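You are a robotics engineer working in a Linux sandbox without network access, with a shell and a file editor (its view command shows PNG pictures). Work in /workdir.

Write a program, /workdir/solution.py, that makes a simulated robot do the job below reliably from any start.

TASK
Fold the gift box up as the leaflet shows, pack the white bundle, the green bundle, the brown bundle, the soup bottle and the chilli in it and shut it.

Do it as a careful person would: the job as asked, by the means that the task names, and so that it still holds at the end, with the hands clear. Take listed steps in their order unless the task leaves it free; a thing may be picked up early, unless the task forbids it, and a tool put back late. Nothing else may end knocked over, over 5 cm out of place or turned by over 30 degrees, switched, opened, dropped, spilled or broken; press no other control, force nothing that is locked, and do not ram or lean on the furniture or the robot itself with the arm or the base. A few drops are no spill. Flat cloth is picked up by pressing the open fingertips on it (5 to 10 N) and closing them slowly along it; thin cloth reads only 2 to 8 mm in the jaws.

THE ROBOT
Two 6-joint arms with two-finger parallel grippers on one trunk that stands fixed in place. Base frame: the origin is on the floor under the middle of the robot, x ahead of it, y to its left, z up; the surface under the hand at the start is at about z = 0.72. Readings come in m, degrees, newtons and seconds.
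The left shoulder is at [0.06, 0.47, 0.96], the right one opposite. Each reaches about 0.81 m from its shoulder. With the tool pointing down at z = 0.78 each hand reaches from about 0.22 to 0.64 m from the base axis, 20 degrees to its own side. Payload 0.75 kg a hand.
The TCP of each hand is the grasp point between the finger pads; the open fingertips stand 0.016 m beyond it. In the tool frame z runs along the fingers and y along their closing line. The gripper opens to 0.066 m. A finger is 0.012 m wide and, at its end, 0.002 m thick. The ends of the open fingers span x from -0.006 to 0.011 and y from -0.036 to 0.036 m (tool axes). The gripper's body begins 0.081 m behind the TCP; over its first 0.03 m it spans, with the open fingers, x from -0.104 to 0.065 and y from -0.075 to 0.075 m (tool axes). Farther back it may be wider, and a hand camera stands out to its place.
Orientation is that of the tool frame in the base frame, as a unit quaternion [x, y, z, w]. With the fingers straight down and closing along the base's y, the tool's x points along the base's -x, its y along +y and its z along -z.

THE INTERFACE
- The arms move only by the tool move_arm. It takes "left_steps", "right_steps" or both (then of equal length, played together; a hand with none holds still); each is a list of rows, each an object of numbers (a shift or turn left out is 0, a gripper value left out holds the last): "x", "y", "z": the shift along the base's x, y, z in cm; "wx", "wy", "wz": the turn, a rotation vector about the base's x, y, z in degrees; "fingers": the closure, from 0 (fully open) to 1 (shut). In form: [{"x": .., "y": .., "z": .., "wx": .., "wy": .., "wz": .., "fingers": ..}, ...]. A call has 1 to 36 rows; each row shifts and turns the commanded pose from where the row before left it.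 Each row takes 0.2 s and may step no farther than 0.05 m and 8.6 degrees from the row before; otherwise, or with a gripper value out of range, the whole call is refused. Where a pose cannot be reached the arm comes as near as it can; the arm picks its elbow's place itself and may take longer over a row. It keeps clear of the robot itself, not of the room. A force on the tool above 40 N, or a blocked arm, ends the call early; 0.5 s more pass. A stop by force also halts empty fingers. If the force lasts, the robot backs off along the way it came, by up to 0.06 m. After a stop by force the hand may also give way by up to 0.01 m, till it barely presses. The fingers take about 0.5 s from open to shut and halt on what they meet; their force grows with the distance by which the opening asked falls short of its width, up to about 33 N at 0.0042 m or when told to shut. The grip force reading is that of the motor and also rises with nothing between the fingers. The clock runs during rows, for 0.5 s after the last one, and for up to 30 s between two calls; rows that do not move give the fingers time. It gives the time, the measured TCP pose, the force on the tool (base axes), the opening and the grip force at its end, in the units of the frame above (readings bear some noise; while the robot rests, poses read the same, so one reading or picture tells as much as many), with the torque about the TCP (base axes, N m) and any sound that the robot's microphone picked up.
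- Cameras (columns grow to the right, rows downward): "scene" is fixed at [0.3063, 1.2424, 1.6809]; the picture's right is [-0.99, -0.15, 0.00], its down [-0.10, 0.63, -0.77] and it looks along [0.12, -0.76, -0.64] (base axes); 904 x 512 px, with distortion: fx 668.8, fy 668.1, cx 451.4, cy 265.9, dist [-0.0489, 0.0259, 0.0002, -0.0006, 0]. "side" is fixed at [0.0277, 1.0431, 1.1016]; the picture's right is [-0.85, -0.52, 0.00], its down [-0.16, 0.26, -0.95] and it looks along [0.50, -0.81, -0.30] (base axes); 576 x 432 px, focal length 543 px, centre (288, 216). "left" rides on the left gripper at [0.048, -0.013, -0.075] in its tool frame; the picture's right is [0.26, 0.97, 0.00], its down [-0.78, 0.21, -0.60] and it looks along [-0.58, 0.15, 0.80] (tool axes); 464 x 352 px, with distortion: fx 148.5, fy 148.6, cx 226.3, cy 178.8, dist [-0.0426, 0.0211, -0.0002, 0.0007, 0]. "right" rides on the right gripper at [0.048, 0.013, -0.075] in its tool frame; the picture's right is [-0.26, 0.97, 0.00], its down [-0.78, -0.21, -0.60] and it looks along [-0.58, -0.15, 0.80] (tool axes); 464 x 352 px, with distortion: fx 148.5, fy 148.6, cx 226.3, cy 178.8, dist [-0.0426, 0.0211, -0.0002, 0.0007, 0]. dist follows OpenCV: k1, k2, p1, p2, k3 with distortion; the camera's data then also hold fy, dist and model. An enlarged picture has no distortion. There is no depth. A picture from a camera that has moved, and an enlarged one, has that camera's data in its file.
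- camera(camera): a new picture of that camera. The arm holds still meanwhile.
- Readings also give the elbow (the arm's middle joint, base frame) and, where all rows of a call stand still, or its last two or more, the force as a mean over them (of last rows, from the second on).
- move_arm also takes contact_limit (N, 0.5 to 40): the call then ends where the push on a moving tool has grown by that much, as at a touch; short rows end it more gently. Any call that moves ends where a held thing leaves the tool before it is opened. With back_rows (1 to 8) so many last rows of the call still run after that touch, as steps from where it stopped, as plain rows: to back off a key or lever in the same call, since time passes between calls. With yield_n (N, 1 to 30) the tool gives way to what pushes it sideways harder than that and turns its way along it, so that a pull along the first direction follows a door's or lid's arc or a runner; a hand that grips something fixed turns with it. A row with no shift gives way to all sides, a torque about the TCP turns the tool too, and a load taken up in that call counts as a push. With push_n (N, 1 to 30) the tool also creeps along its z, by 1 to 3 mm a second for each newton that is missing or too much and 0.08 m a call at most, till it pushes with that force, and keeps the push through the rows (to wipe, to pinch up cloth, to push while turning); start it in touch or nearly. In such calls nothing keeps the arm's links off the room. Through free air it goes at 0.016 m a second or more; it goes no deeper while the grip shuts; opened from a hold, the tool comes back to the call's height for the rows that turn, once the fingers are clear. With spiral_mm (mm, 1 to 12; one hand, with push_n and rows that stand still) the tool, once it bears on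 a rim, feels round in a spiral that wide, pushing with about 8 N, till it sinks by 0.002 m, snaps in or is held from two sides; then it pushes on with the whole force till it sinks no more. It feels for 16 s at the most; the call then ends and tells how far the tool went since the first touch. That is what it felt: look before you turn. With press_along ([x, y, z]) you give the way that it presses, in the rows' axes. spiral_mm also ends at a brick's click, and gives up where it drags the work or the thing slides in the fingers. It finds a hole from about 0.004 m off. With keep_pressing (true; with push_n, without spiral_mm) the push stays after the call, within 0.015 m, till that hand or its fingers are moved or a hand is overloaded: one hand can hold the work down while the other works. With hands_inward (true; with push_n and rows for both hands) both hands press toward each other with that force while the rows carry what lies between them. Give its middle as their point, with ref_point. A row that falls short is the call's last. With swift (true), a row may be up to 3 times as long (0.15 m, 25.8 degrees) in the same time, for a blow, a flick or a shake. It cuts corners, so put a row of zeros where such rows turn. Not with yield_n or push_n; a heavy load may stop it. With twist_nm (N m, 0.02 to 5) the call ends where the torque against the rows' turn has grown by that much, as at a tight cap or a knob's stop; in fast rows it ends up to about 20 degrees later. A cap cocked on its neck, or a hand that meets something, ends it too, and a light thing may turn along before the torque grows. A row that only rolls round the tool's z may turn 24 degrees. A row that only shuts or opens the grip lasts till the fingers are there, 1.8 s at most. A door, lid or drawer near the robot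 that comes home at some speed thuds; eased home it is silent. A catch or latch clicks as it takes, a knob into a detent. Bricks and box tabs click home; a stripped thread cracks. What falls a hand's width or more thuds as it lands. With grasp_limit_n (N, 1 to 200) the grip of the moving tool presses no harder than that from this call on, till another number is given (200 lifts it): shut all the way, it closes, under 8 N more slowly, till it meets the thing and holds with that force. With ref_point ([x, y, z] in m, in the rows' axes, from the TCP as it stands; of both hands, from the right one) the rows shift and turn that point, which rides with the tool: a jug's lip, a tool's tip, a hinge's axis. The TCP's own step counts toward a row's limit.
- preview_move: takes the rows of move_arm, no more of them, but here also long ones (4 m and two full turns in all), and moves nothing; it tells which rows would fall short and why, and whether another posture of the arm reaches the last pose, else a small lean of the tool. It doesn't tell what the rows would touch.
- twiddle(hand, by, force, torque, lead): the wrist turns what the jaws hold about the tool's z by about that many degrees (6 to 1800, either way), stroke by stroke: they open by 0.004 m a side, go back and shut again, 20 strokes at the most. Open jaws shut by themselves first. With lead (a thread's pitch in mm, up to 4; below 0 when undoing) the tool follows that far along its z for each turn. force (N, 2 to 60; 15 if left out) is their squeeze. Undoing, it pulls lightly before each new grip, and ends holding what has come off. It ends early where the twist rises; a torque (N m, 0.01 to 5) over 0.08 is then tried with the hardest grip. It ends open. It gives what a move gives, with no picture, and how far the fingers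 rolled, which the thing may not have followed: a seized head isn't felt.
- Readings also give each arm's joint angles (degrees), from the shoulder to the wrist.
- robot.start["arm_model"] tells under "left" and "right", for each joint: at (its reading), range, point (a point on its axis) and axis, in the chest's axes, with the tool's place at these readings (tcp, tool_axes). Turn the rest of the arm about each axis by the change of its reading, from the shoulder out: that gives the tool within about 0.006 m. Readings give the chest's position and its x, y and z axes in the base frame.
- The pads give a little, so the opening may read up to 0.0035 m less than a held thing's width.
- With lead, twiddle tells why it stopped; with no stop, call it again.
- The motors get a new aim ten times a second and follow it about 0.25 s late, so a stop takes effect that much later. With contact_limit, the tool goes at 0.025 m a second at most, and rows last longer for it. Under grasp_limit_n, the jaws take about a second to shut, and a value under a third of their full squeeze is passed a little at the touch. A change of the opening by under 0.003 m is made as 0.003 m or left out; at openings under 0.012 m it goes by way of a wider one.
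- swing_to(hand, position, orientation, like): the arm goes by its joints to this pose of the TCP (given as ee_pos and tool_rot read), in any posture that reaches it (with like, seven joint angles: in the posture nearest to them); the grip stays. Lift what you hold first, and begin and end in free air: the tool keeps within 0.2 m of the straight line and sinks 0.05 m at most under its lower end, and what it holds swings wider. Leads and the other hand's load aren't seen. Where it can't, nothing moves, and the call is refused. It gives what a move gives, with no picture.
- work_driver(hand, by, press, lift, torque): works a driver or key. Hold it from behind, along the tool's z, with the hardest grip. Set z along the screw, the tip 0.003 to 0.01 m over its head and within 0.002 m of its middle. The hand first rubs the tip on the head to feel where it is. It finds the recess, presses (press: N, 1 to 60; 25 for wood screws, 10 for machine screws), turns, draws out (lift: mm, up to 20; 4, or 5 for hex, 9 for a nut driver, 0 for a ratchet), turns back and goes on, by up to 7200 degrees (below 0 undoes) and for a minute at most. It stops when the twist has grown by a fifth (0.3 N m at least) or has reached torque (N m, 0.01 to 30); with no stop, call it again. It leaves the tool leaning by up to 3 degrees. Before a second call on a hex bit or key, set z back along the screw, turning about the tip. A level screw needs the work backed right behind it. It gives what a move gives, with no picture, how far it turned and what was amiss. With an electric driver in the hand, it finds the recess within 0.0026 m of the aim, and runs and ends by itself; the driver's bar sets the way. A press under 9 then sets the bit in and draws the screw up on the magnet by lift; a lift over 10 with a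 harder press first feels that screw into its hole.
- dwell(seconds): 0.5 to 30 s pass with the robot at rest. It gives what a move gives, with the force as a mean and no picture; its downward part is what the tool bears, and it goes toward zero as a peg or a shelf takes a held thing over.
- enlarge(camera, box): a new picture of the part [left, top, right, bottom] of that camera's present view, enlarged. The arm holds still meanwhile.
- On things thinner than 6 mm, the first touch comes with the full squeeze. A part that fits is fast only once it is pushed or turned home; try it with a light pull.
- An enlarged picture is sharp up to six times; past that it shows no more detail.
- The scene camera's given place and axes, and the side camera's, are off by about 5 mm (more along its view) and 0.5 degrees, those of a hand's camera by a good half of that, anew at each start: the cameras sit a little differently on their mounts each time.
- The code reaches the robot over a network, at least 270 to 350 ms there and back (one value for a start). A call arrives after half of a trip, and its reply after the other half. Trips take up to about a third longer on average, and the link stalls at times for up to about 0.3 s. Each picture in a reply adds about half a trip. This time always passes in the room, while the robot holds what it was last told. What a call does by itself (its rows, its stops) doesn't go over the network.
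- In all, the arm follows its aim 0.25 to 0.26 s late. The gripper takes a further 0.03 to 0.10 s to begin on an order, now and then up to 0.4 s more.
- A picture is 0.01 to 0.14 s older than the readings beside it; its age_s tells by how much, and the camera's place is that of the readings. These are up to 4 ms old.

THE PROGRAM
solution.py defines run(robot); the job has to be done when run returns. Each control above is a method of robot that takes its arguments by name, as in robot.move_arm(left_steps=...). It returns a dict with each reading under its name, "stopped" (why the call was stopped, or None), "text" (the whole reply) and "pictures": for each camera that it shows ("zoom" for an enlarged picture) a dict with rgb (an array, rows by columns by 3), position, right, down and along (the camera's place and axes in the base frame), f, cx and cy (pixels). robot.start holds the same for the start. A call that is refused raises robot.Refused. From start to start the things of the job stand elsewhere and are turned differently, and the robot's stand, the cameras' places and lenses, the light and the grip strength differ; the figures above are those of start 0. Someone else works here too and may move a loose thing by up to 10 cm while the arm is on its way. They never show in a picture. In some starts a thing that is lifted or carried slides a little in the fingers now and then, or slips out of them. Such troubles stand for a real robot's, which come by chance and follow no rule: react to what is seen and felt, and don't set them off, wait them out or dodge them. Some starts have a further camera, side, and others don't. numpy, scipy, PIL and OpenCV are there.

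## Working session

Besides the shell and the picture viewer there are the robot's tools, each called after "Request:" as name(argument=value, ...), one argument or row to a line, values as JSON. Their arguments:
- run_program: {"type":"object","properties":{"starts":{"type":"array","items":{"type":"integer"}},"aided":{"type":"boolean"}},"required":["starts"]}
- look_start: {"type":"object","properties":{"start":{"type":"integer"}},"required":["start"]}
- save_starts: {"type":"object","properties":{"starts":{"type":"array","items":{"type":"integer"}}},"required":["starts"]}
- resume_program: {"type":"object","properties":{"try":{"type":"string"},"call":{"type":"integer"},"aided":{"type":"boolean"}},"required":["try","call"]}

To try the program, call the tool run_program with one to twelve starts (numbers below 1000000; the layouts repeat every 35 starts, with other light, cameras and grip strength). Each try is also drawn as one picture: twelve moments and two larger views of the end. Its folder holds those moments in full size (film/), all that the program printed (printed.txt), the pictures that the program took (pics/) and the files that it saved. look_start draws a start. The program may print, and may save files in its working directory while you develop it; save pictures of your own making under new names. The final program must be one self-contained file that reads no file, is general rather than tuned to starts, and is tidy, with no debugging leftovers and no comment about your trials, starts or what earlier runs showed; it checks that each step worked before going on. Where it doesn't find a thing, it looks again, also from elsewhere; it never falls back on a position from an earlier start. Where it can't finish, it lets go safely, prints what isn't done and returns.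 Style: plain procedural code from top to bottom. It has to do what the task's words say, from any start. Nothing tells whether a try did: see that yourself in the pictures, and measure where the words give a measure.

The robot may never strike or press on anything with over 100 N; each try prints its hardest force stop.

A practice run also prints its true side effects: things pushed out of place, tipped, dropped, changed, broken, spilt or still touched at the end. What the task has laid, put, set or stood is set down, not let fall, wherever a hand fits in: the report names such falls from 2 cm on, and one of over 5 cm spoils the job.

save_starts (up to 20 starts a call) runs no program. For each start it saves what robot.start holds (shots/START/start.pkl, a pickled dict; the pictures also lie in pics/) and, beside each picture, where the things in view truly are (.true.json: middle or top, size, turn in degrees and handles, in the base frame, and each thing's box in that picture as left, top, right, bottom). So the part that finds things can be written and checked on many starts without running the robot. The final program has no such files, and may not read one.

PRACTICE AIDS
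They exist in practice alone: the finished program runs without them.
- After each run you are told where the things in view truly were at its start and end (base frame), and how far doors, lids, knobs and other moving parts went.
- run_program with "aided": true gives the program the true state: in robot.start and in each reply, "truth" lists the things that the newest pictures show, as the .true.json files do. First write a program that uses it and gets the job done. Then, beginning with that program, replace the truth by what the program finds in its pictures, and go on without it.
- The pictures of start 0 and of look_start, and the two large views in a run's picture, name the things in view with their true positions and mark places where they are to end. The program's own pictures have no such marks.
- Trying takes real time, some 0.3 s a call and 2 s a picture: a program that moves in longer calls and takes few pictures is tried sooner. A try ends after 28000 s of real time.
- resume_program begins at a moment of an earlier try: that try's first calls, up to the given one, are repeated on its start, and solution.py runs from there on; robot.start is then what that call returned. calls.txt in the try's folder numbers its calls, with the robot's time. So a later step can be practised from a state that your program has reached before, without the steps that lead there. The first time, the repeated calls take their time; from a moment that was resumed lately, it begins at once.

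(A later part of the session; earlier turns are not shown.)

```bash
cd /workdir && cat src/b_box.py
```

```text
# ----------------------------------------------------------------------------------- the box's card

HALF_CARD = 1.5
POSE = ("x", "y", "yaw")


def cut_panels():
    """Each panel of the flat blank: its parent, a point and the axis of its crease, its outline."""
    def whole(half):
        return half + [(-u, v) for u, v in half[::-1]]

    def quarter(points, s, t=1):
        return [(s * u, t * v) for u, v in points][::s * t]

    panels = {
        "floor": (None, (0, 0), (1, 0), whole([(101.5, -81.5), (101.5, 81.5)])),
        "front": ("floor", (0, -81.5), (-1, 0), whole([(104, -134.7), (104, -88), (101.5, -81.5)])),
        "top": ("front", (0, -134.7), (-1, 0), whole([(99.3, -141.5), (99.3, -134.7)])),
        "inner": ("top", (0, -141.5), (-1, 0), whole([(38.5, -193.3), (40, -196.3), (72, -196.3),
                                                      (73.5, -193.3), (96.3, -193.3), (99.3, -141.5)])),
        "back": ("floor", (0, 81.5), (1, 0), whole([(101.6, 81.5), (101.6, 134.7)])),
        "lid": ("back", (0, 134.7), (1, 0), whole([(97, 134.7), (97, 287.8)])),
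        "flap": ("lid", (0, 287.8), (1, 0), whole([(92.5, 287.8), (80.7, 333)])),
    }
    side = [(101.5, -78.2), (155, -78.2), (155, 78.2), (101.5, 78.2)]
    ear = [(105.3, 78.2), (153.2, 78.2), (153.2, 119), (143, 138.7), (105.3, 138.7)]
    wing = [(97, 141), (106, 142.5), (114, 147.5), (123, 157), (133, 171.5), (142.5, 190),
            (142.5, 264), (97, 282.5)]
    for end, s in (("far", 1), ("near", -1)):
        panels[end + " side"] = ("floor", (s * 101.5, 0), (0, -s), quarter(side, s))
        panels[end + " back ear"] = (end + " side", (s * 102, 78.2), (1, 0), quarter(ear, s))
        panels[end + " front ear"] = (end + " side", (s * 102, -78.2), (-1, 0), quarter(ear, s, -1))
        panels[end + " wing"] = ("lid", (s * 97, 0), (0, -s), quarter(wing, s))
    return {name: dict(parent=parent, hinge=np.r_[hinge, 0.0], axis=np.r_[axis, 0.0], outline=np.array(outline))
            for name, (parent, hinge, axis, outline) in panels.items()}


def mark_rims(panels):
    """Points every 5 mm round each panel: the panel's number, the point and the way out of it."""
    rims = []
    for number, panel in enumerate(panels.values()):
        for a, b in zip(panel["outline"], np.roll(panel["outline"], -1, 0)):
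            count = int(length(b - a) / 5)
            du, dv = (b - a) / length(b - a)
            rims += [(number, *(a + (b - a) * (i + 0.5) / count), 0, dv, -du, 0) for i in range(count)]
    rims = np.array(rims)
    return rims[:, 0].astype(int), rims[:, 1:4], rims[:, 4:7]


PANELS = cut_panels()
RIM_PANEL, RIM_POINT, RIM_OUTWARD = mark_rims(PANELS)


def panel_frames(box):
    """The turn and shift that take each panel from the flat blank to the table frame."""
    frames = {"floor": (rz(box["yaw"]), np.array([box["x"], box["y"], HALF_CARD]))}
    for name, panel in list(PANELS.items())[1:]:
        R, shift = frames[panel["parent"]]
        fold = matrix(panel["axis"] * box.get(name, 0))
        frames[name] = (R @ fold, shift + R @ (panel["hinge"] - fold @ panel["hinge"]))
    return frames


def rims(box):
    """The rim points in the table frame, with their ways outward and their panels' normals."""
    R, shift = (np.array(part)[RIM_PANEL] for part in zip(*panel_frames(box).values()))
    return np.einsum("nij,nj->ni", R, RIM_POINT) + shift, np.einsum("nij,nj->ni", R, RIM_OUTWARD), R[:, :, 2]


# ----------------------------------------------------------------------------------------- pictures

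def note_mount(hand, picture):
    """Where the hand's camera is said to sit on the tool."""
    p, R, _ = forward(hand, joints(hand))
    place = np.array(picture["position"]) * 1000 - TABLE_HEIGHT * UP
    state[hand]["mount"] = R.T @ (place - p), R.T @ np.c_[picture["right"], picture["down"], picture["along"]]


def placed(view, errors):
    """The view with its camera where it truly was, given the errors of the arm and the mount."""
    hand, q = view["hand"], view["joints"]
    p, R, _ = forward(hand, q + misreading(hand, q, errors))
    offset, axes = state[hand]["mount"]
    return dict(view, place=p + R @ (offset + errors[10:13]), axes=R @ matrix(errors[13:16]) @ axes)


def take_view(hand):
    wait(0.5)
    picture = state["robot"].camera(camera=hand)["pictures"][hand]
    if "mount" not in state[hand]:
        note_mount(hand, picture)
    view = dict(hand=hand, joints=joints(hand), rgb=np.asarray(picture["rgb"]),
                focus=np.array([picture["f"], picture.get("fy", picture["f"])]),
                centre=np.array([picture["cx"], picture["cy"]]), dist=picture.get("dist", np.zeros(5)))
    return placed(view, state[hand]["errors"])


def project(view, points):
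    """The pixels of points in the table frame; what is far out of sight lands outside the picture."""
    rays = (points - view["place"]) @ view["axes"]
    depth = np.maximum(rays[..., 2], length(rays[..., :2]) / 2.4)
    x, y = rays[..., 0] / depth, rays[..., 1] / depth
    k1, k2, p1, p2, k3 = view["dist"]
    r = x * x + y * y
    gain = 1 + r * (k1 + r * (k2 + r * k3))
    bent = [x * gain + 2 * p1 * x * y + p2 * (r + 2 * x * x), y * gain + p1 * (r + 2 * y * y) + 2 * p2 * x * y]
    return np.stack(bent, -1) * view["focus"] + view["centre"]


def sample(image, pixels):
    pixels = np.asarray(pixels, np.float32) - 0.5
    return cv2.remap(image, pixels[..., 0], pixels[..., 1], cv2.INTER_LINEAR)


def yellowness(view):
    """Card is yellower than the table, which may be glaring white. Also gives where it is light enough to tell."""
    rgb = cv2.GaussianBlur(view["rgb"].astype(np.float32), (0, 0), 0.7)
    light = rgb.mean(2)
    usable = cv2.medianBlur(light, 5) > 0.4 * np.percentile(light, 85)
    yellow = np.log((rgb[..., 0] + 0.5 * rgb[..., 1] + 10) / (1.5 * rgb[..., 2] + 10))
    yellow -= 0.15 * np.clip((rgb[..., 2] - 232) / 20, 0, 1)
    return yellow, cv2.erode(usable.astype(np.float32), np.ones((3, 3)))


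def cover(box, shape, to_pixels):
    """The pixels that the card covers."""
    mask = np.zeros(shape, np.uint8)
    pixels = np.round((to_pixels(rims(box)[0]) - 0.5) * 16).astype(np.int32)
    for number in range(len(PANELS)):
        cv2.fillPoly(mask, [pixels[RIM_PANEL == number]], 1, shift=4)
    return cv2.morphologyEx(mask, cv2.MORPH_CLOSE, np.ones((3, 3))).astype(np.float32)


def fit_outline(model, spread, reaches):
    """Fit the card's outline to a picture. model(x) gives the view and the box for the unknowns x.

    spread is how far each unknown may be off and reaches how many pixels each round searches.
    Gives x, its information matrix, how many points met an edge and their share of those in sight.
    """
    x = np.zeros(len(spread))
    prior = np.diag(1 / np.array(spread, float) ** 2)
    yellow, usable = yellowness(model(x)[0])
    for reach in reaches:
        view, box = model(x)
        points, outward, normal = rims(box)
        middle = project(view, points)
        along = project(view, points + 0.1 * np.cross(normal, outward)) - middle
        across = np.c_[along[:, 1], -along[:, 0]] / (length(along)[:, None] + 1e-9)
        across *= np.sign(((project(view, points + 0.1 * outward) - middle) * across).sum(1))[:, None]
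        face = np.sign(((project(view, points + 0.1 * normal) - middle) * across).sum(1))[:, None]

        def edge(x):
            view, box = model(x)
            points, _, normal = rims(box)
            return project(view, points + HALF_CARD * face * normal)

        def lines(offsets):
            return pixels[:, None] + np.array(offsets)[:, None] * across[:, None]

        pixels = edge(x)
        covered = cover(box, yellow.shape, lambda points: project(view, points))
        in_sight = (sample(covered, lines([2, 4])).max(1) < 0.5) & (sample(usable, lines([-2, 2])).min(1) > 0.99)
        offsets = np.arange(-reach, reach + 0.1, 0.5)
        inner, outer = lines(offsets - 1.5), lines(offsets + 1.5)
        clear = in_sight[:, None] & (np.minimum(sample(usable, inner), sample(usable, outer)) > 0.99)
        strength = (np.clip(sample(yellow, inner) - sample(yellow, outer) - 0.04, 0, 0.2) * clear / 0.1) ** 2
        J = np.stack([((edge(x + 0.01 * e) - pixels) * across).sum(1) / 0.01 for e in np.eye(len(x))], 1)
        dx = np.zeros(len(x))
        for blur in np.geomspace(0.6 * reach, max(1.2, reach / 6), 12):
            pull = strength * np.exp(-0.5 * ((offsets - (J @ dx)[:, None]) / blur) ** 2)
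            total = pull.sum(1)
            weight = total / (total + 0.5) / max(1, blur / 3) ** 2
            information = J.T @ (J * weight[:, None]) + prior
            dx = np.linalg.solve(information, J.T @ (weight * (pull @ offsets) / (total + 1e-9)) - prior @ x)
        x = x + dx
    met = np.count_nonzero(total > 0.2)
    return x, information, met, met / max(1, in_sight.sum())


def table_grid(low, high, step, height=0):
    """Points over the table; x goes along the columns and y along the rows."""
    x, y = np.meshgrid(np.arange(low[0], high[0], step), np.arange(low[1], high[1], step))
    return np.stack([x, y, np.full(x.shape, height)], -1).astype(float)


def search_box(view, box):
    """The place and turn at which the box's outline matches the view best, anywhere within reach."""
    step, half = 4, 110
    grid = table_grid((100, -400), (750, 800), step)
    pixels = project(view, grid)
    yellow, usable = (sample(image, pixels) for image in yellowness(view))
    usable = (usable > 0.99).astype(np.float32)
    around = cv2.GaussianBlur(yellow * usable, (0, 0), 3) / (cv2.GaussianBlur(usable, (0, 0), 3) + 1e-6)
    contrast = np.clip(yellow - around, -0.03, 0.03) * usable

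    def cast_on_table(points):
        rays = points - view["place"]
        spots = view["place"] - rays * view["place"][2] / np.minimum(rays[:, 2:], -1)
        return (spots[:, :2] - [box["x"], box["y"]]) / step + half + 0.5

    found = []
    for yaw in range(-60, 61, 2):
        shape = cover(dict(box, yaw=yaw), (2 * half + 1,) * 2, cast_on_table)
        match = cv2.filter2D(contrast, -1, shape - cv2.GaussianBlur(shape, (0, 0), 3), borderType=cv2.BORDER_CONSTANT)
        found.append((match.max(), yaw, *grid[np.unravel_index(match.argmax(), match.shape)][:2]))
    _, yaw, x, y = max(found)
    return dict(box, x=x, y=y, yaw=yaw)


def fit_box(view, box, reaches):
    """The box's pose and the angles of its folded panels as the view shows them, or None."""
    names = [name for name in box if name in PANELS and name not in state["fixed"]]
    spread = dict(x=10, y=10, yaw=3, **{name: 5 for name in names})

    def model(x):
        return view, dict(box, **{name: box[name] + change for name, change in zip(spread, x)})

    x, _, count, share = fit_outline(model, list(spread.values()), reaches)
    return model(x)[1] if count > 30 and share > 0.75 else None


def see_box(hand):
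    """Measure the box from where the hand is; if it isn't where it was, search from higher up."""
    view = take_view(hand)
    box = fit_box(view, state["box"], (12, 5, 3)) or fit_box(view, search_box(view, state["box"]), (8, 5, 3))
    if box is None:
        p, R = tip_pose(hand, state[hand]["goal"])
        rise(hand, 150)
        for spot in ((420, 0), (380, 100), (350, -50)):
            swing(hand, over((spot[0], spot[1] - 110 * HANDS[hand], 280), pointing(0)))
            view = take_view(hand)
            box = fit_box(view, search_box(view, state["box"]), (8, 5, 3))
            if box:
                break
        require(box, "the box can't be seen")
        swing(hand, over((p[0], p[1], max(p[2], 150)), R))
    state["box"] = box


def hover(hand, point, R, width=None, y=0):
    """Go to a point above the box and look, until the box is found to have stayed where it was."""
    for _ in range(4):
        aim = at(point, R, width, y)
        swing(hand, aim)
        see_box(hand)
        if length(at(point, R, width, y)["p"] - aim["p"]) < 8:
            return
    raise Trouble("the box does not stay in one place")


# -------------------------------------------------------------------------------------- calibration

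# How far the errors of an arm may go: joint offsets, flex, the camera's shift and the camera's turn.
ERROR_SPREAD = np.array([1, 1, 1, 3, 3, 4, 2, 2, 4, 4, 3, 3, 3, 0.3, 0.3, 0.3])

# Where the hands look from (x, y, z, heading, leans): first from high up, then as they will work.
FAR_STANDS = {
    "left": [(340, 250, 260, 0, 0, 0), (400, 180, 200, -90, 0, 15), (340, 330, 180, -140, 0, -10),
             (400, 300, 160, -30, -20, 0), (330, 200, 170, 20, 15, 20), (400, 230, 200, 80, -10, -15)],
    "right": [(330, 0, 250, 0, 0, -25), (400, -10, 200, -35, -15, -30), (320, 40, 150, 30, 10, -30),
              (400, 40, 220, 90, -10, -35), (330, 30, 260, 130, 0, -25), (330, 30, 150, 165, 0, -10)],
}
NEAR_STANDS = {
    "left": [(490, 180, 120, -150, 0, 0), (490, 130, 90, -90, 0, 0), (300, 80, 110, -90, 0, 0),
             (350, 150, 120, -45, 20, -15), (400, 230, 110, 0, 0, 0), (400, 200, 110, 0, 0, 40),
             (400, 0, 100, 0, 0, 30), (450, 60, 140, 0, -25, 0), (330, -50, 120, 80, -20, 12),
             (380, 30, 110, 90, 0, 28), (300, 120, 120, 90, 0, 10), (470, 130, 120, 90, 0, 10)],
    "right": [(330, -20, 110, 150, 0, 0), (400, -40, 130, 90, 0, -10), (460, -80, 110, 90, 0, 0),
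              (310, -50, 140, 45, 20, 0), (450, 0, 130, 20, -25, -10), (400, 20, 150, 0, 0, -25),
              (440, -90, 100, 0, 0, -40), (380, -90, 110, 0, 0, 0), (330, -80, 130, -40, 0, 15),
              (300, -60, 110, -90, 0, 0), (410, 0, 110, -90, 0, -30), (400, -40, 140, -80, -20, 0)],
}


def sight_blank(view):
    """Measure the hand camera's pose against the flat blank, or None if it can't be made out."""
    fits = []
    for box in (state["box"], search_box(view, state["box"])):
        def model(x):
            return dict(view, place=view["place"] + x[:3], axes=matrix(x[3:]) @ view["axes"]), box

        x, information, count, share = fit_outline(model, [15] * 3 + [4] * 3, (16, 8, 4, 3))
        if count > 50 and share > 0.6:
            scatter = 0.5 * np.linalg.inv(information) + np.diag([0.4] * 3 + [0.12] * 3) ** 2
            weight = np.linalg.cholesky(np.linalg.inv(scatter)).T
            fits.append(dict(model(x)[0], rgb=None, box=box, weight=weight, count=count))
    return max(fits, key=lambda fit: fit["count"], default=None)


def misfit(sight, errors, pose):
    """How far a sight is from what the arm's errors and the blank's pose (x, y, yaw) make of it."""
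    box, view = sight["box"], placed(sight, errors)
    turn = rz(box["yaw"] - pose[2])
    place = turn @ (view["place"] - [pose[0], pose[1], 0]) + [box["x"], box["y"], 0]
    return np.r_[sight["place"] - place, turn_of(sight["axes"] @ (turn @ view["axes"]).T)]


def fingertip_pixels(view, errors):
    """Where the front corners of the open fingertips should show in the hand's own picture."""
    offset, axes = state[view["hand"]]["mount"]
    mounted = dict(view, place=offset + errors[10:13], axes=matrix(errors[13:16]) @ axes)
    return project(mounted, np.array([(9.3, -OPEN / 2, 14.7), (9.3, OPEN / 2, 14.7)]))


def find_fingertips(views):
    """Where those corners do show: the fingers are what stays dark in all the views."""
    grey = np.percentile([view["rgb"].mean(2) for view in views], 80, axis=0).astype(np.float32)
    corners = []
    for inward, pixel in zip((1, -1), fingertip_pixels(views[0], np.zeros(16))):
        around = table_grid(pixel - 20, pixel + 20, 0.25)[..., :2]
        patch = sample(grey, around)
        dark = around[patch < (patch.min() + np.percentile(patch, 80)) / 2]
        corners.append(dark[(dark @ [inward, -1]).argmax()])
    return dict(views[0], rgb=None, corners=np.array(corners))


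def solve_errors(rounds):
    """Fit both arms' errors to rounds of sights, the blank lying still in each. Gives the misfit."""
    def unpack(z):
        return dict(zip(HANDS, z[:32].reshape(2, 16) * ERROR_SPREAD)), z[32:].reshape(-1, 3)

    def residuals(z):
        errors, poses = unpack(z)
        tips = [fingertip_pixels(state[hand]["tips"], errors[hand]) - state[hand]["tips"]["corners"] for hand in HANDS]
        seen = [sight["weight"] @ misfit(sight, errors[sight["hand"]], pose)
                for sights, pose in zip(rounds, poses) for sight in sights]
        return np.r_[z[:32], np.ravel(tips) / 0.7, np.ravel(seen)]

    guess = [state[hand]["errors"] / ERROR_SPREAD for hand in HANDS]
    guess += [[sights[-1]["box"][key] for key in POSE] for sights in rounds]
    result = least_squares(residuals, np.concatenate(guess), max_nfev=4)
    result = least_squares(residuals, result.x, loss="soft_l1", f_scale=2, max_nfev=8, ftol=1e-3)
    errors, poses = unpack(result.x)
    for hand in HANDS:
        state[hand]["errors"] = errors[hand]
    state["box"] = dict(zip(POSE, poses[-1]))
    return np.percentile(np.abs(result.fun[-6 * len(rounds[-1]):]), 90)


def calibrate(stands):
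    """Look at the flat blank from many poses and learn the arms' errors."""
    for _ in range(3):
        sights = []
        for hand in HANDS:
            views = []
            for stand in stands[hand]:
                swing(hand, over(stand[:3], pointing(*stand[3:]), OPEN))
                views.append(take_view(hand))
            rest(hand)
            sights += filter(None, map(sight_blank, views))
            state[hand]["tips"] = find_fingertips(views)
        enough = all(sum(sight["hand"] == hand for sight in sights) >= len(stands[hand]) / 2 for hand in HANDS)
        if enough and solve_errors(state["rounds"] + [sights]) < 3:
            state["rounds"].append(sights)
            return
    raise Trouble("the flat box can't be made out")
```

```bash
cd /workdir && cat src/c_find.py src/d_carry.py
```

```text
# --------------------------------------------------------------------------------------- the things

def strip(first, last, inner, outer):
    """Points (as complex numbers) from first to last along a thing and from inner to outer on both sides."""
    along = first + (last - first) * (np.arange(61) + 0.5) / 61
    across = inner + (outer - inner) * (np.arange(61) * 0.382 % 1)
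    return np.r_[along + 1j * across, along - 1j * across]


def arc(first, last, inner, outer):
    """Points between two angles and two radii."""
    return (inner + (outer - inner) * (np.arange(122) * 0.382 % 1)) * 1j ** (np.linspace(first, last, 122) / 90)


def bundle(band, noodles, edge, v):
    looks = [(band, strip(-20, 20, 0, 12), 0.45), (band, strip(-20, 20, 12, 20), -1),
             (band, strip(20, 35, 0, 12), -0.5), (band, strip(-35, -20, 0, 12), -0.5),
             (noodles, strip(20, 85, 0, 12), 0.45), (noodles, strip(-85, -20, 0, 12), 0.45),
             (edge, strip(-85, 85, 0, 12), 0), (edge, strip(-85, 85, 12, 17), -1)]
    return dict(size=(170, 24), height=16, slot=(0, v), looks=looks)


# Each thing, in the order of packing: its length and width, the height at which it is seen, its place
# in the box, and its looks: a tone, points on it, and the least share of that tone (if below 0, the most).
THINGS = {
    "white bundle": bundle("red", "pale", "cream", -42),
    "green bundle": bundle("dark green", "green", "green", -13),
    "brown bundle": bundle("blue", "brown", "brown", 16),
    "soup bottle": dict(size=(94, 32), height=22, slot=(28, 51), looks=[
        ("red", strip(30, 47, 0, 9), 0.2), ("red", strip(30, 47, 9, 18), -0.3), ("dark", strip(16, 28, 0, 15), 0.25),
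        ("dark", strip(-45, 16, 12, 16), 0.3), ("pale", strip(-40, 14, 0, 12), 0.55),
        ("dark", strip(-47, -41, 0, 15), 0.15), ("dark", strip(-45, 28, 17, 22), -1)]),
    "chilli": dict(size=(36, 36), height=26, slot=(-53, 51), looks=[
        ("red", arc(0, 360, 14.5, 18), 0.14), ("pale", arc(0, 360, 7, 14), 0.65), ("red", arc(0, 360, 19, 24), -0.2),
        *[("pink", arc(first, first + 120, 14.5, 18), 0.17) for first in range(0, 360, 90)]]),
}
SURVEY_STANDS = [(480, -300, 210, -90, 0, -30), (520, -180, 210, -45, 21, -21), (360, -120, 210, -90, 0, -30),
                 (480, -480, 210, 0, 30, 0), (440, 0, 210, -90, 0, -30), (520, -300, 210, 45, 11, 11),
                 (380, -300, 190, 0, 25, 0), (520, -480, 210, 45, 21, 21), (440, -60, 170, 45, 0, 0)]
# What the open fingers leave of the right camera's picture, in focal lengths; the left one is its mirror.
PAST_THE_FINGERS = np.array([(-1.7, -1.3), (1.7, -1.3), (1.7, -0.37), (0.3, -0.35), (0.3, -0.2), (0.95, 1.2),
                             (-0.48, 1.2), (-0.27, -0.16), (-0.38, -0.2), (-0.92, 0.22), (-1.7, 0.39)])


def tones(view):
    """How much each pixel has of each tone, from 0 to 1."""
    def ramp(value, none, full):
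        return np.clip((value - none) / (full - none), 0, 1).astype(np.float32)

    logs = np.log(cv2.GaussianBlur(view["rgb"].astype(np.float32), (0, 0), 0.5) + 10)
    r, g, b = np.moveaxis(logs - np.percentile(logs[:len(logs) // 2], 70, axis=(0, 1)), 2, 0)
    green, pale = ramp(np.minimum(g - r, g - b), 0.06, 0.16), ramp(b, -0.85, -0.5)
    clear = np.zeros(r.shape, np.float32)
    corners = PAST_THE_FINGERS * [HANDS[view["hand"]], 1] * view["focus"] + view["centre"]
    return {"red": ramp(r - g, 0.35, 0.75), "pink": ramp(r - g, 0.1, 0.45), "blue": ramp(b - g, 0.12, 0.35),
            "green": green, "dark green": green * ramp(r - b, 0.25, 0.05), "dark": ramp(r, -0.4, -1),
            "brown": ramp(r - b, 0.12, 0.3) * ramp(r - g, 0, 0.1) * ramp(b, -0.5, -0.8), "pale": pale,
            "cream": pale * ramp(r - b + 0.3 * r, -0.2, 0.2), "clear": cv2.fillPoly(clear, [corners.astype(np.int32)], 1)}


def match_thing(view, name):
    """The pose (x, y, yaw) at which the thing's looks match the view best, and each look's margin."""
    thing, low, step = THINGS[name], (190, -680), 1.5
    long, wide = thing["size"]
    grid = table_grid(low, (800, 400), step, thing["height"])
    pixels = project(view, grid)
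    flat = {tone: sample(image, pixels) for tone, image in tones(view).items()}
    flat["clear"] *= length(grid - view["place"]) < 1.8 * (view["place"][2] - thing["height"])

    def share_of(image, points, poses):
        spots = poses[:, :1] + 1j * poses[:, 1:2] + points * 1j ** (poses[:, 2:] / 90)
        return sample(image * flat["clear"], (np.stack([spots.real, spots.imag], -1) - low) / step + 0.5).mean(1)

    def margins(poses, every=1):
        for tone, points, bound in thing["looks"]:
            share = share_of(flat[tone], points[::every], poses) / (share_of(1, points[::every], poses) + 0.01)
            yield (share if bound >= 0 else -share) - bound

    def best_of(poses, every=1):
        return poses[[sum(margin + 4 * np.minimum(margin, 0) for margin in margins(poses, every)).argmax()]]

    tone, points, _ = thing["looks"][0]
    blobs = cv2.GaussianBlur(flat[tone] * flat["clear"], (0, 0), 9)[::3, ::3]
    seeds = grid[::3, ::3].reshape(-1, 3)[np.argsort(cv2.GaussianBlur(blobs, (0, 0), 8) - blobs, axis=None)[:800]]
    pose = best_of(np.concatenate([seeds * [1, 1, 0] - points.mean().real * rz(yaw)[:, 0] + yaw * UP
                                   for yaw in range(0, 360, 10 if long > wide else 360)]), 7)
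    for reach in (4, 3, 2, 2, 1, 1, 0.5):
        pose = best_of(pose + np.array(list(itertools.product((0, -reach, reach), repeat=3))) * [1, 1, long > wide])
    in_sight = share_of(1, strip(-long / 2, long / 2, 0, wide / 2), pose)
    return pose[0], np.concatenate([*margins(pose), 2 * (in_sight - 0.85)])


def survey(names, first=0):
    """Find the things from high up, looking from further places while one of them is in doubt."""
    best = dict.fromkeys(names, -np.inf)
    for stand in np.roll(SURVEY_STANDS, -first, 0):
        doubtful = [name for name in names if best[name] < 0.04]
        if doubtful:
            swing("right", over(stand[:3], pointing(*stand[3:]), OPEN))
            view = take_view("right")
        for name in doubtful:
            pose, margins = match_thing(view, name)
            if margins.min() > best[name]:
                best[name], state["things"][name] = margins.min(), pose
    for name in names:
        require(best[name] > -0.12, f"the {name} can't be found")


GRASP_HEIGHT = 9
CARRY_HEIGHT = 85
LOOK_HEIGHT = 110


def tool_for(heading, pitch, roll=0):
    """The tool across a thing that lies along heading, tipped along it by pitch and aside by roll."""
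    return rz(heading) @ rx(roll) @ DOWN @ ry(pitch)


def lookout(spot, R):
    """The aim from which the hand's camera has a good view of a spot on the table."""
    return over(np.r_[spot[:2] + 0.45 * LOOK_HEIGHT * R[:2, 2] / R[2, 2], LOOK_HEIGHT], R, OPEN)


def strain(hand, spot, R):
    """How awkward it is to bring the tip down at a spot on the table; infinite if it can't be done."""
    points = np.array([(*spot, GRASP_HEIGHT), (*spot, LOOK_HEIGHT), lookout(spot, R)["p"]])
    angles = [solve(hand, point, R) for point in points]
    x, y, z = (HULL @ R.T + points[0]).T
    meets_robot = ((x < 195) & (z < 150)).any()
    if meets_robot or z.min() < 26 or any(q is None or q[4] < 15 or abs(q[5]) > 160 for q in angles):
        return np.inf
    if np.ptp(angles, axis=0)[3] > 70:
        return np.inf
    low = angles[0]
    near_leaflet = np.maximum(0, np.minimum(x - 560 - 0.4 * z, y + 100)).max()
    return near_leaflet / 3 + 4 * max(0, low[1] - 62) + max(0, 25 - low[4]) + abs(low[5]) / 30


def grasps(hand, name):
    """The ways (heading, pitch, roll) in which the hand can take the thing, the easiest first."""
    x, y, yaw = state["things"][name]
    long, wide = THINGS[name]["size"]
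    headings = (yaw, yaw + 180) if long > wide else range(0, 360, 30)
    rolls = (0, -8, 8, -16, 16) if long > wide else (0,)
    ways = itertools.product(headings, (0, -10, 10, -20, 20, -30, -38, -43), rolls)
    costs = {way: strain(hand, (x, y), tool_for(*way)) + abs(way[1]) + 3 * abs(way[2]) for way in ways}
    return sorted((way for way in costs if costs[way] < np.inf), key=costs.get)


def spine(name, pose):
    """Points along the middle of a thing that lies at (x, y, yaw)."""
    long, wide = THINGS[name]["size"]
    return np.array(pose[:2]) + np.outer(np.linspace(-0.5, 0.5, 9), rz(pose[2])[:2, 0]) * (long - wide)


def in_the_way(name, pose, margin=0):
    """Whether the thing lies where the blank or a low hand passes during the folding."""
    x, y = spine(name, pose).T
    return ((x < 590 + margin) & (y > -228 - margin) | (abs(x - 440) < 50 + margin) & (y > -350 - margin)).any()


def free_places(hand, name):
    """Places with room for the thing: out of the way for the right hand, in its reach for the left."""
    if hand == "right":
        places = itertools.product(range(-520, -230, 15), range(310, 550, 15), (0, 90, 45, -45))
    else:
        places = itertools.product(range(-90, 0, 15), range(300, 470, 20), (0, -45, -90, 45))
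    others = [spine(other, pose) for other, pose in state["things"].items() if other != name]
    others = np.concatenate(others + [rims(state["box"])[0][::3, :2]])
    for y, x, yaw in places:
        points = spine(name, (x, y, yaw))
        if hand == "right" and in_the_way(name, (x, y, yaw), 10) or points[:, 0].min() < 280:
            continue
        if length(points[:, None] - others).min() > 58:
            yield x, y, yaw


def slot(name):
    """The thing's place in the box. The round jar is set down with the fingers closing along u."""
    axes, origin = box_frame()
    long, wide = THINGS[name]["size"]
    x, y, _ = origin + axes @ [*THINGS[name]["slot"], 0]
    return x, y, state["box"]["yaw"] + (0 if long > wide else 90)


def level_route(start, end, pitch):
    """Aims that carry a thing level from one pose (x, y, heading) to another."""
    return [over((x, y, CARRY_HEIGHT), tool_for(heading, pitch)) for x, y, heading in np.linspace(start, end, 4)]


def plan_carry(hand, name, places):
    """A grasp of the thing and the first of the places (x, y, heading) it can be set down at, or None."""
    x, y, _ = state["things"][name]
    places = list(places)
    for heading, pitch, roll in grasps(hand, name)[:12]:
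        q = solve(hand, np.array([x, y, CARRY_HEIGHT]), tool_for(heading, pitch, roll))
        for *spot, yaw in places:
            turn = (yaw - heading + 90) % 180 - 90
            for goal in (heading + turn, heading + turn - np.copysign(180, turn)):
                if strain(hand, spot, tool_for(goal, pitch)) < 25:
                    route = level_route((x, y, heading), (*spot, goal), pitch)[2 if roll else 1:]
                    if straight_path(hand, q, np.zeros(6), 0, route, 40, 10):
                        return (heading, pitch, roll), (*spot, goal), route
    return None


def look_at_thing(hand, name, R):
    """Measure the thing from just above it. Tells whether it lies about where it was thought to."""
    make_room(hand)
    swing(hand, lookout(state["things"][name], R))
    pose, margins = match_thing(take_view(hand), name)
    if margins.min() < 0:
        rise(hand, 150)
        make_room("right")
        state["searches"] += 1
        survey([name], state["searches"])
        return False
    moved = length(pose[:2] - state["things"][name][:2])
    state["things"][name] = pose
    return moved < 15


def drag_nearer(name):
    """Hook the shut fingers over a thing that lies too far off to be taken, and pull it toward a shoulder."""
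    ways = {hand: np.r_[state["things"][name][:2] - shoulder(hand)[:2], 0] for hand in HANDS}
    hand = min(HANDS, key=lambda hand: length(ways[hand]))
    out = ways[hand] / length(ways[hand])
    heading, pitch = np.degrees(np.arctan2(out[1], out[0])), -np.interp(length(ways[hand]), [510, 680], [0, 44])
    R = tool_for(heading, pitch)
    if look_at_thing(hand, name, R):
        points = [np.r_[state["things"][name][:2], 8] + past * out for past in range(25, 0, -2)]
        beyond = next((point for point in points if solve(hand, point + 2 * out, R) is not None), points[-1])
        move(hand, over(beyond + 60 * UP, R, 0), over(beyond + 30 * UP, R))
        work(hand, over(beyond, R, push=-UP), step=4)
        work(hand, over(beyond - 90 * out, tool_for(heading, 0.6 * pitch), push=-UP - out), step=8)
        press(hand, 0)
        rise(hand, LOOK_HEIGHT)
        state["things"][name] -= 80 * out


def take(hand, name, grasp, gap):
    """Close the fingers on the thing and lift it. Tells whether it is in the hand."""
    x, y, _ = state["things"][name]
    wide = THINGS[name]["size"][1]
    R = tool_for(*grasp)
    height = max(GRASP_HEIGHT, 2 + (wide / 2 + gap) * abs(R[2, 1]))
    swing(hand, over((x, y, LOOK_HEIGHT), R, wide + 2 * gap))
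    move(hand, over((x, y, 42), R))
    move(hand, over((x, y, height), R), step=10)
    grip(hand, 0, 12)
    if abs(opening(hand) - wide) > 7:
        grip(hand, opening(hand) + 2 * gap)
        rise(hand, LOOK_HEIGHT)
        return False
    rise(hand, CARRY_HEIGHT)
    return opening(hand) > 10


def set_down(hand, place, pitch, floor):
    x, y, heading = place
    R = tool_for(heading, pitch)
    move(hand, over((x, y, CARRY_HEIGHT), R), over((x, y, 45), R))
    if opening(hand) > 10:
        move(hand, over((x, y, floor + GRASP_HEIGHT), R), step=10)
        grip(hand, opening(hand) + 7)
    rise(hand, LOOK_HEIGHT)


def make_room(hand):
    """Rest the other arm, so that this one has the middle of the table."""
    other = "left" if hand == "right" else "right"
    if abs(tip_pose(other, state[other]["goal"])[0][1]) < 280:
        rest(other)


def is_packed(name):
    x, y, yaw = state["things"][name]
    long, wide = THINGS[name]["size"]
    off = in_box_frame(np.array([x, y, 0]))[:2] - THINGS[name]["slot"]
    askew = abs((yaw - state["box"]["yaw"] + 90) % 180 - 90)
    return abs(off[0]) < 5.5 and abs(off[1]) < 8 and (long == wide or askew < 7)


def bring(name, pack):
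    """Put the thing into the box, or else out of the way within easy reach of the right hand."""
    for _ in range(12):
        hand, plan = "right", plan_carry("right", name, [slot(name)]) if pack else None
        into_box = plan is not None
        for helper in ("right", "left"):
            if plan is None:
                hand, plan = helper, plan_carry(helper, name, free_places(helper, name))
        if plan is None:
            drag_nearer(name)
            continue
        grasp, place, route = plan
        yaw = state["things"][name][2]
        if not look_at_thing(hand, name, tool_for(*grasp)):
            continue
        x, y, new_yaw = state["things"][name]
        turned = (new_yaw - yaw + 90) % 180 - 90
        grasp = grasp[0] + turned, *grasp[1:]
        if abs(turned) > 8 or strain(hand, (x, y), tool_for(*grasp)) == np.inf:
            continue
        cramped = pack and np.abs(in_box_frame(np.array([x, y, 0]))).max() < 85
        if not take(hand, name, grasp, 5 if cramped else 10):
            continue
        move(hand, *route, turn=8)
        if into_box:
            see_box(hand)
            x, y, yaw = slot(name)
            place = x, y, place[2] + (yaw - place[2] + 90) % 180 - 90
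        set_down(hand, place, grasp[1], 2 * HALF_CARD if into_box else 0)
        state["things"][name] = np.array(place, float)
        arrived = look_at_thing(hand, name, tool_for(place[2], grasp[1]))
        if into_box:
            see_box(hand)
        if arrived and (is_packed(name) if pack else hand == "right"):
            return
    raise Trouble(f"the {name} can't be brought to its place")


def clear_table():
    """Move the things away from where the box is folded, the nearest to the right arm first."""
    for _ in range(4):
        survey(THINGS)
        distance = {name: length(pose[:2] - shoulder("right")[:2]) for name, pose in state["things"].items()}
        names = [name for name, pose in state["things"].items() if in_the_way(name, pose) or distance[name] > 575]
        for name in sorted(names, key=distance.get):
            bring(name, pack=False)
        if not names:
            return rest("right")
    raise Trouble("the table can't be cleared")
```

```bash
cd /workdir/src && cat shim.py dry.py marg.py mk x_full.py x_rec.py x_in.py ed.py off.py; cat ../dev/last; nproc
```

```text
# ===== development shim (not part of the final program)
import pickle, traceback, sys, time
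np.set_printoptions(suppress=True, linewidth=200, precision=1)
D = dict(n=0, truth={}, now={}, last=[], views=[], snaps={}, off=np.zeros(3), cheat=(), dry=False, t0=time.time())
TRUE = {'front':'front wall','top':'wall top','inner':'inner wall','back':'back wall','flap':'lid flap','far wing':'right lid wing','near wing':'left lid wing'}
SHORT = {n:''.join(w[0] for w in n.split()).upper() if ' ' in n else n[:2].title() for n in PANELS}
def say(*a):
    with open('out.txt','a') as f: print(*a,file=f)
def true_box(T):
    if 'gift box' not in T: return {}
    c=np.array(T['gift box']['centre'])*1000; b=dict(x=c[0],y=c[1],yaw=T['gift box']['yaw'])
    for n in list(PANELS)[1:]:
        t=T.get('gift box '+TRUE.get(n,n.replace('far','right').replace('near','left')))
        if t: b[n]=t['now']
    if 'gift box lid' in T and 'back' not in b:
        p=(np.array(T['gift box lid']['pivot'])*1000-c)@rz(b['yaw']); a=np.degrees(np.arctan2(p[2],p[1]-81.5)); b['back']=a if a>2 else 0
    return b
def true_thing(n): t=D['truth'][n]; return np.array([t['centre'][0]*1000,t['centre'][1]*1000,t['yaw']*(n!='chilli')])
def snap(): D['snaps'][D['n']]=pickle.dumps(({k:v for k,v in state.items() if k!='robot'},{k:D[k] for k in('n','truth','off')}))
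class Spy:
    def __init__(z,r): z.r=r; z.Refused=r.Refused; z.start=z.note(r.start,0)
    def note(z,r,k=1):
        D['n']+=k; r=dict(r)
        if 'truth' in r: D['now']={t['name']:t for t in r.pop('truth')}; D['truth'].update(D['now'])
        if 'left_ee_pos' in r and k:
            x=[l[:170] for l in r['text'].split('\n') if not l.startswith(('t:','left_','right_','chest','left joints','right joints','truth')) and 'stops so far' not in l]
            if x and not r.get('pictures'): say(D['n'],'!',x)
        return r
    def __getattr__(z,n): return lambda **k:z.note(getattr(z.r,n)(**k))
def where():
    f=sys._getframe(2); c=[]
    while f and f.f_code.co_name!='run':
        if f.f_code.co_name not in('work','move','play','press','wrapped','hover','see_box','take_view'): c.append('%s:%d'%(f.f_code.co_name[:9],f.f_lineno-f.f_code.co_firstlineno))
        f=f.f_back
    return c[0] if c else ''
def changes():
    b=true_box(D['now']); a=['%s%d'%(SHORT[k],round(v)) for k,v in b.items() if k in SHORT and abs(v)>.7]
    if b: a.insert(0,'[%d,%d,%d,t%d]'%(b['x'],b['y'],b['yaw'],D['now']['gift box']['tilt']))
    new=[x for x in a if x not in D['last']]; key=lambda x:re.match(r'\D+',x.replace('-','')).group(); D['last']=[x for x in D['last'] if key(x) not in map(key,new)]+new
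    return ' '.join(new)
def show(h):
    q=joints(h); p,R,J=forward(h,q); Jt=(J[:3]+np.cross(J[3:].T,R@TIP).T).T/STIFFNESS[:,None]
    F=(state[h]['load'][:3]-np.linalg.lstsq(Jt,np.radians(q-state[h]['goal']),rcond=None)[0])@box_frame()[0]; p=finger(h); g=in_box_frame(tip_pose(h,state[h]['goal'])[0])
    say(D['n'],where(),('%s(%.0f %.0f %.1f) e(%.0f %.0f %.0f) f(%.0f %.0f %.0f) w%.1f'%(h[0].upper(),*p,*(p-g),*F,opening(h))).replace('-0 ','0 ').replace('-0)','0)'),changes())
def traced(f):
    def wrapped(h,*a,**k):
        try: return f(h,*a,**k)
        finally: show(h)
    return wrapped
work,grip=traced(work),traced(grip)
play0=play
def play(*a): play0(*a); snap()
take_view0=take_view
def take_view(h):
    v=take_view0(h); D['views'].append(dict(v,n=D['n'],tag=where(),prior=dict(state['box']),things=dict(state['things']),truth=dict(D['truth']),now=list(D['now']),width=opening(h),off=D['off'])); snap(); return v
fit_outline0=fit_outline
def fit_outline(*a): r=fit_outline0(*a); D['q']=r[2:]; return r
see_box0=see_box
def see_box(h):
    if D['dry']: return
    prior=dict(state['box'])
    if 'box' in D['cheat']: state['box']=fit_box(take_view(h),prior,(12,5,3)) or dict(prior,x=prior['x']+99)
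    else: see_box0(h)
    b,t=state['box'],true_box(D['now'])
    if not t: return say(D['n'],where(),'see',h[0],'%d/%.2f'%D['q'],' '.join('%s%.0f'%(SHORT.get(k,k),v) for k,v in b.items() if k not in SHORT or abs(v-prior[k])>2))
    e=np.array([b[k]-t[k] for k in('x','y','yaw')])-D['off']; bad=[k for k in b if k in SHORT and k in t and abs(b[k]-t[k])>3]
    say(D['n'],where(),'see',h[0],'%d/%.2f'%D['q'],e,' '.join('%s%.0f/%.0f'%(SHORT[k],b[k],t[k]) for k in bad))
    if 'box' in D['cheat']:
        if length(e[:2])>3 or abs(e[2])>1.2: b.update(zip(('x','y','yaw'),np.array([t[k] for k in('x','y','yaw')])+D['off']))
        b.update({k:t.get(k,prior[k]) for k in b if k in SHORT})
    snap()
match_thing0=match_thing
def match_thing(view,n):
    if D['dry']: return state['things'].get(n,true_thing(n)),np.ones(1)
    r,m=match_thing0(view,n); w=where()
    if n in D['now'] and (m.min()>0 or 'look' in w):
        e=r-true_thing(n)-D['off']; e[2]=(e[2]+90)%180-90; say(D['n'],w,'spot',n,e,'%.2f@%d'%(m.min(),m.argmin()))
    elif 'look' in w: say(D['n'],w,'spot',n,r,'%.2f@%d'%(m.min(),m.argmin()))
    return r,m
solve_errors0=solve_errors
def solve_errors(rounds):
    r=solve_errors0(rounds); t=true_box(D['truth']); b=state['box']
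    if t: D['off']=np.array([b['x']-t['x'],b['y']-t['y'],0])
    say(D['n'],'cal %.1f'%r,[sum(s['hand']==h for s in rounds[-1]) for h in HANDS],np.array(list(b.values())),D['off'],*[state[h]['errors'][10:13] for h in HANDS]); return r
plan_carry0=plan_carry
def plan_carry(h,n,p):
    r=plan_carry0(h,n,p)
    if r: say(D['n'],'plan',h,n,state['things'][n].round(),np.round(r[0]),np.round(r[1]))
    return r
def resume(run,n):
    a,b=pickle.loads(pickle.load(open(f'/workdir/runs/{run}/snaps.pkl','rb'))[n]); state.update(fixed={}); state.update(a); D.update(b)
def steps(first=0,last=99):
    for s in STEPS[first:last]:
        say('==',s.__name__,D['n'],'t%.0f'%state['reply']['t']); s(); snap()
def run(robot):
    robot=Spy(robot)
    if 'left_ee_pos' in robot.start: begin(robot)
    state['robot']=robot
    try: main()
    except Exception as e:
        say('FAIL',D['n'],repr(e)[:300],' '.join('%s:%d'%(f.name,f.lineno) for f in traceback.extract_tb(e.__traceback__)[2:]),changes())
    else: say('DONE',D['n'],'t%.0f'%state['reply']['t'],{SHORT.get(k,k):round(v) for k,v in true_box(D['now']).items()})
    finally:
        if not D['dry']: pickle.dump(D['views'],open('views.pkl','wb')); pickle.dump(D['snaps'],open('snaps.pkl','wb'))
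import sys,pickle,json,os,numpy as np
os.chdir('/workdir/tmp')
for s in map(int,sys.argv[1:]):
    open('out.txt','w').close(); G={}; exec(compile(open('/workdir/solution.py').read(),'solution.py','exec'),G); S=G['state']
    class Dry:
        Refused=KeyError
        def __init__(z):
            z.start=pickle.load(open(f'/workdir/shots/{s}/start.pkl','rb')); z.pics=z.start.pop('pictures'); z.r=dict(z.start,text='t:',stopped=None)
            z.start['truth']=[t for c in z.pics for t in json.load(open(f'/workdir/shots/{s}/pics/000_{c}.true.json'))['things']]
        def move_arm(z,**k):
            for h in('left','right'):
                q=S[h]['goal']; z.r[h+'_ee_pos']=G['forward'](h,q)[0]/1000+[0,0,.72]; z.r[h+'_joint angles']=np.insert(q,2,0)
                for row in k.get(h+'_steps',[]):
                    if 'fingers' in row:
                        w=66*(1-row['fingers']); f=sys._getframe()
                        while f and w==0:
                            n=f.f_code.co_name; w={'twist_ear':2,'lift_lid':2,'roll_inner_wall':10}.get(n,0) or (n=='pry' and f.f_locals['depth']+2) or (n=='take' and f.f_locals['wide']); f=f.f_back
                        z.r[h+'_gripper_width']=w/1000
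                    assert np.linalg.norm([row.get(a,0) for a in 'xyz'])<5 and np.linalg.norm([row.get('w'+a,0) for a in 'xyz'])<8.6,row
            z.r['t']+=1+.2*max(len(k.get(h+'_steps',[])) for h in('left','right')); S['clicks']+=1
            return dict(z.r)
        def dwell(z,seconds): z.r['t']+=seconds; return dict(z.r)
        def camera(z,camera): return dict(pictures={camera:z.pics[camera]})
    def cal(stands):
        if not S['rounds']: S['rounds']=[0]; S['box']={k:v for k,v in G['true_box'](G['D']['truth']).items() if k in('x','y','yaw')}
        for h in stands:
            for st in stands[h]:
                if G['solve'](h,np.array(st[:3]),G['pointing'](*st[3:])) is None: print('bad stand',h,st)
            G['rest'](h)
    G['calibrate']=cal; G['D']['dry']=True; G['snap']=lambda:0; G['run'](Dry()); L=open('out.txt').read().split('\n')
    if os.environ.get('P'): print('\n'.join(l for l in L if os.environ['P'] in l))
    print(s,L[-2][:250])
exec(open('/workdir/src/off.py').read()); fresh()
REC=pickle.load(open('/workdir/tmp/rec.pkl','rb')); G={}
for st,n,h,p,R in REC:
    A=rz(st[2]); P=A@p+[st[0],st[1],0]; R=A@R; w=P-R@TIP-HAND*R[:,2]-shoulder(h); q=inverse(h,P-R@TIP,R); H=HULL@R.T+P
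    G.setdefault((st,n,h),[]).append((605.8-length(w),q[4],175-abs(q[5]),126-q[4],70-q[1],H[:,0].min(),-H[:,0].max(),H[:,2].min()))
print('reach q5 q6lim q5lim q2lim xmin xmax zmin')
for k,v in G.items():
    m=np.min(v,0); bad=m<[25,25,12,8,8,195,-590,25]
    if bad.any(): print(k[1],k[2][0],' '.join(('*%d' if b else '%d')%abs(x) for x,b in zip(m,bad)))
#!/bin/bash
cd /workdir/src; cat [a-e]_*.py ${1:+shim.py} "$@" > ../solution.py; python3 -m py_compile ../solution.py; date
def main():
    steps()
def main():
    global play0, slide, calibrate
    REC=[]; p0=play0
    def play0(hand,path,free):
        f=sys._getframe(1); names=[]
        while f.f_code.co_name!='main':
            if f.f_code.co_name not in('play','move','work','wrapped','swing','steps','press'): names.append(f.f_code.co_name[:10]+(':'+SHORT[f.f_locals['name']] if f.f_locals.get('name') in SHORT else ''))
            f=f.f_back
        if 'rest' not in names:
            for q,_,w in path[-1:] if names[0]=='hover' else path:
                p,R=tip_pose(hand,q); REC.append((state['station'],' '.join(names[::-1]),hand,in_box_frame(p),box_frame()[0].T@R))
        p0(hand,path,free)
    def slide(st):
        state['station']=st; state['box'].update(zip(POSE,st)); A=box_frame()[0].T
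        hold('left',(0,25),A@pointing(90,0,20),0); rise('left',120); hold('right',(0,-25),A@pointing(90,0,-20),0); rise('right',120); rest('right')
    state['rounds']=[0]
    try:
        for s in STEPS[2:]:
            if s is not pack_things: s()
    finally: pickle.dump(REC,open('rec.pkl','wb'))
def trial(hand,name,along,heading,lean0,force=12):
    hinge, out, depth = crease(name, along)
    inner = -np.sign(pointing(heading)[:, 1] @ out) / 2
    width, point = depth + 9, hinge - 5 * out
    def leaning(angle):
        return pointing(heading, *(angle * out[:2]))
    R, y = leaning(lean0), inner * width
    hover(hand, point + 100 * UP, R, width, y)
    move(hand, at(point + 25 * UP, R, y=y))
    move(hand, at(point + 10 * UP, R, y=y), step=8)
    move(hand, at(point + 3 * UP, R, y=y), step=2,free=False)
    press(hand, 20, y)
    send(hand, [{"fingers": 1}], grasp_limit_n=force); state[hand]['width']=0
    y = inner * opening(hand); pivot = finger(hand, y); L=[]; lean=lean0
    while 1:
        L.append('%.1f:%.1f'%(lean,opening(hand)))
        if opening(hand)<depth-1 or lean>8: break
        lean+=0.6
        move(hand, at(pivot, leaning(lean), y=y, push=-21*UP),free=False)
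    y = inner * opening(hand); pivot = finger(hand, y)
    if opening(hand)>depth-7:
        move(hand, *[at(pivot, leaning(angle), y=y, push=-21 * UP) for angle in (*np.arange(lean, -1.2, -0.4), -9)], turn=3,free=False)
    say('TRY',name,L,'-> w%.1f'%opening(hand),round(true_box(D['now']).get(name,-9)),changes())
    move(hand, at(pivot, leaning(-9), width, y, push=-10 * UP), at(pivot + 8 * UP, leaning(-9), y=y)); rise(hand,100)
    if length(way_to_station() * [1, 1, 3]) > 12: slide(state["station"])
def main():
    resume('059_start2',245)
    slide((380,95,5))
    for i in range(3):
        trial('left','far side',45,-90,3)
        trial('left','far wing',240,-90,3)
        trial('left','flap',0,0,3)
import re
def sub(f,a,b,n=1):
    s=open(f).read(); assert s.count(a)>=1 and (n==0 or s.count(a)==n),(f,a,s.count(a)); open(f,'w').write(s.replace(a,b))
def func(f,name,text):
    s=open(f).read(); m=re.search(r'(?ms)^def %s\(.*?(?=^\S|\Z)'%name,s); assert m,name
    open(f,'w').write(s[:m.start()]+(text.strip('\n')+'\n\n\n' if text else '')+s[m.end():])
A,B,C,D,E='a_arms.py b_box.py c_find.py d_carry.py e_fold.py'.split()
import pickle,glob,json,time,sys,os
for f in sorted(glob.glob('/workdir/src/[a-e]_*.py')): exec(compile(open(f).read(),f,'exec'))
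sys.path.insert(0,'/workdir/dev'); from mont import mont
np.set_printoptions(suppress=True,linewidth=200,precision=1)
def fresh():
    state.clear(); state.update(clicks=0,rounds=[],box=dict(x=380,y=220,yaw=0),things={},fixed={},**{h:dict(errors=np.zeros(16),width=OPEN) for h in HANDS})
def draw(view,box,k=2,im=None,col=(0,0,255)):
    if im is None: im=cv2.resize(view['rgb'][...,::-1],None,fx=k,fy=k,interpolation=cv2.INTER_CUBIC)
    for q in project(view,rims(box)[0]): cv2.circle(im,tuple(map(int,(q*k-.5)*16)),8,col,-1,cv2.LINE_AA,4)
    return im
def load(run):
    fresh(); V=pickle.load(open(f'/workdir/runs/{run}/views.pkl','rb')); S=pickle.load(open(f'/workdir/runs/{run}/snaps.pkl','rb')); state.update(pickle.loads(S[max(S)])[0]); return V
exec(''.join(l for l in re.findall(r'(?ms)^(TRUE =.*?\n|SHORT =.*?\n|def true_box.*?return b\n)',open('/workdir/src/shim.py').read())))
#!/bin/bash
# last [cols width]: the newest run's log and a montage of its zooms
d=$(ls -d /workdir/runs/* | tail -1); echo $d; cut -c1-200 $d/out.txt | tail -${N:-80}; tail -5 $d/printed.txt
ls $d/pics/*_zoom.png >/dev/null 2>&1 && python3 /workdir/dev/mont.py ${1:-3} ${2:-480} g=0.8 $d/pics/*_zoom.png
2
```

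```bash
cd /workdir/src && ./mk x_rec.py; python3 dry.py 9; python3 marg.py; ls ../runs | tail -30
```

```text
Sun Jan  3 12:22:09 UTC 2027
9 DONE 282 t806 {'x': 399, 'y': 111, 'yaw': 15, 'Fr': 0, 'To': 0, 'In': 0, 'Ba': 0, 'FS': 0, 'FFE': 0, 'NS': 0, 'NBE': 0, 'NFE': 0}
reach q5 q6lim q5lim q2lim xmin xmax zmin
raise_side slide hold r 34 50 130 65 *7 320 470 65
raise_side slide rise r 31 50 130 62 *7 320 470 65
raise_side pry:FS hover l 28 81 125 44 16 444 *599 188
raise_side pry:FS l *18 34 122 46 *2 372 *609 52
raise_side pry:NS hover l 154 56 155 69 41 *182 337 188
raise_side pry:NS l 89 40 126 47 17 *172 410 52
raise_side:NS fold_up:NS push_over:NS l 164 27 25 79 33 *185 434 80
raise_side:FS fold_up:FS push_over:FS l 63 43 46 63 15 342 *592 80
turn_ears_ twist_ear:FFE r *16 64 59 48 *5 378 569 126
turn_ears_ twist_ear:NFE hover r 185 55 13 70 48 *192 348 201
turn_ears_ twist_ear:NFE r 118 43 13 71 28 *192 435 126
roll_inner r *15 41 132 41 *1 374 584 80
lock_front hold_wall_ hover l 60 55 *11 70 24 208 363 173
lock_front hold_wall_ l 61 48 *9 71 19 208 363 116
lock_front rise l 60 48 *9 70 19 208 363 116
lock_front rise r *20 79 132 34 *5 395 584 80
raise_wing pry:FW hover l 38 79 117 46 18 451 *603 188
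raise_wing pry:FW l 26 26 115 49 *5 380 *613 50
raise_wing pry:NW l 134 28 113 50 23 *192 425 50
raise_wing:NW fold_up:NW push_over:NW l 201 *22 46 82 35 212 450 80
raise_wing:FW fold_up:FW push_over:FW l 80 39 59 64 18 355 *593 80
lift_lid l *1 32 123 *1 *7 337 523 36
shut_lid rise l *16 69 122 43 11 337 523 140
049_start11
049_start18
049_start19
049_start6
049_start9
050_start10
051_start10
052_start10
053_start10
054_start0
054_start1
054_start11
054_start13
054_start16
054_start18
054_start19
054_start3
054_start6
054_start9
055_start1
056_start1
057_start1
058_start1
059_start0
059_start11
059_start16
059_start18
059_start2
059_start9
060_start2
```

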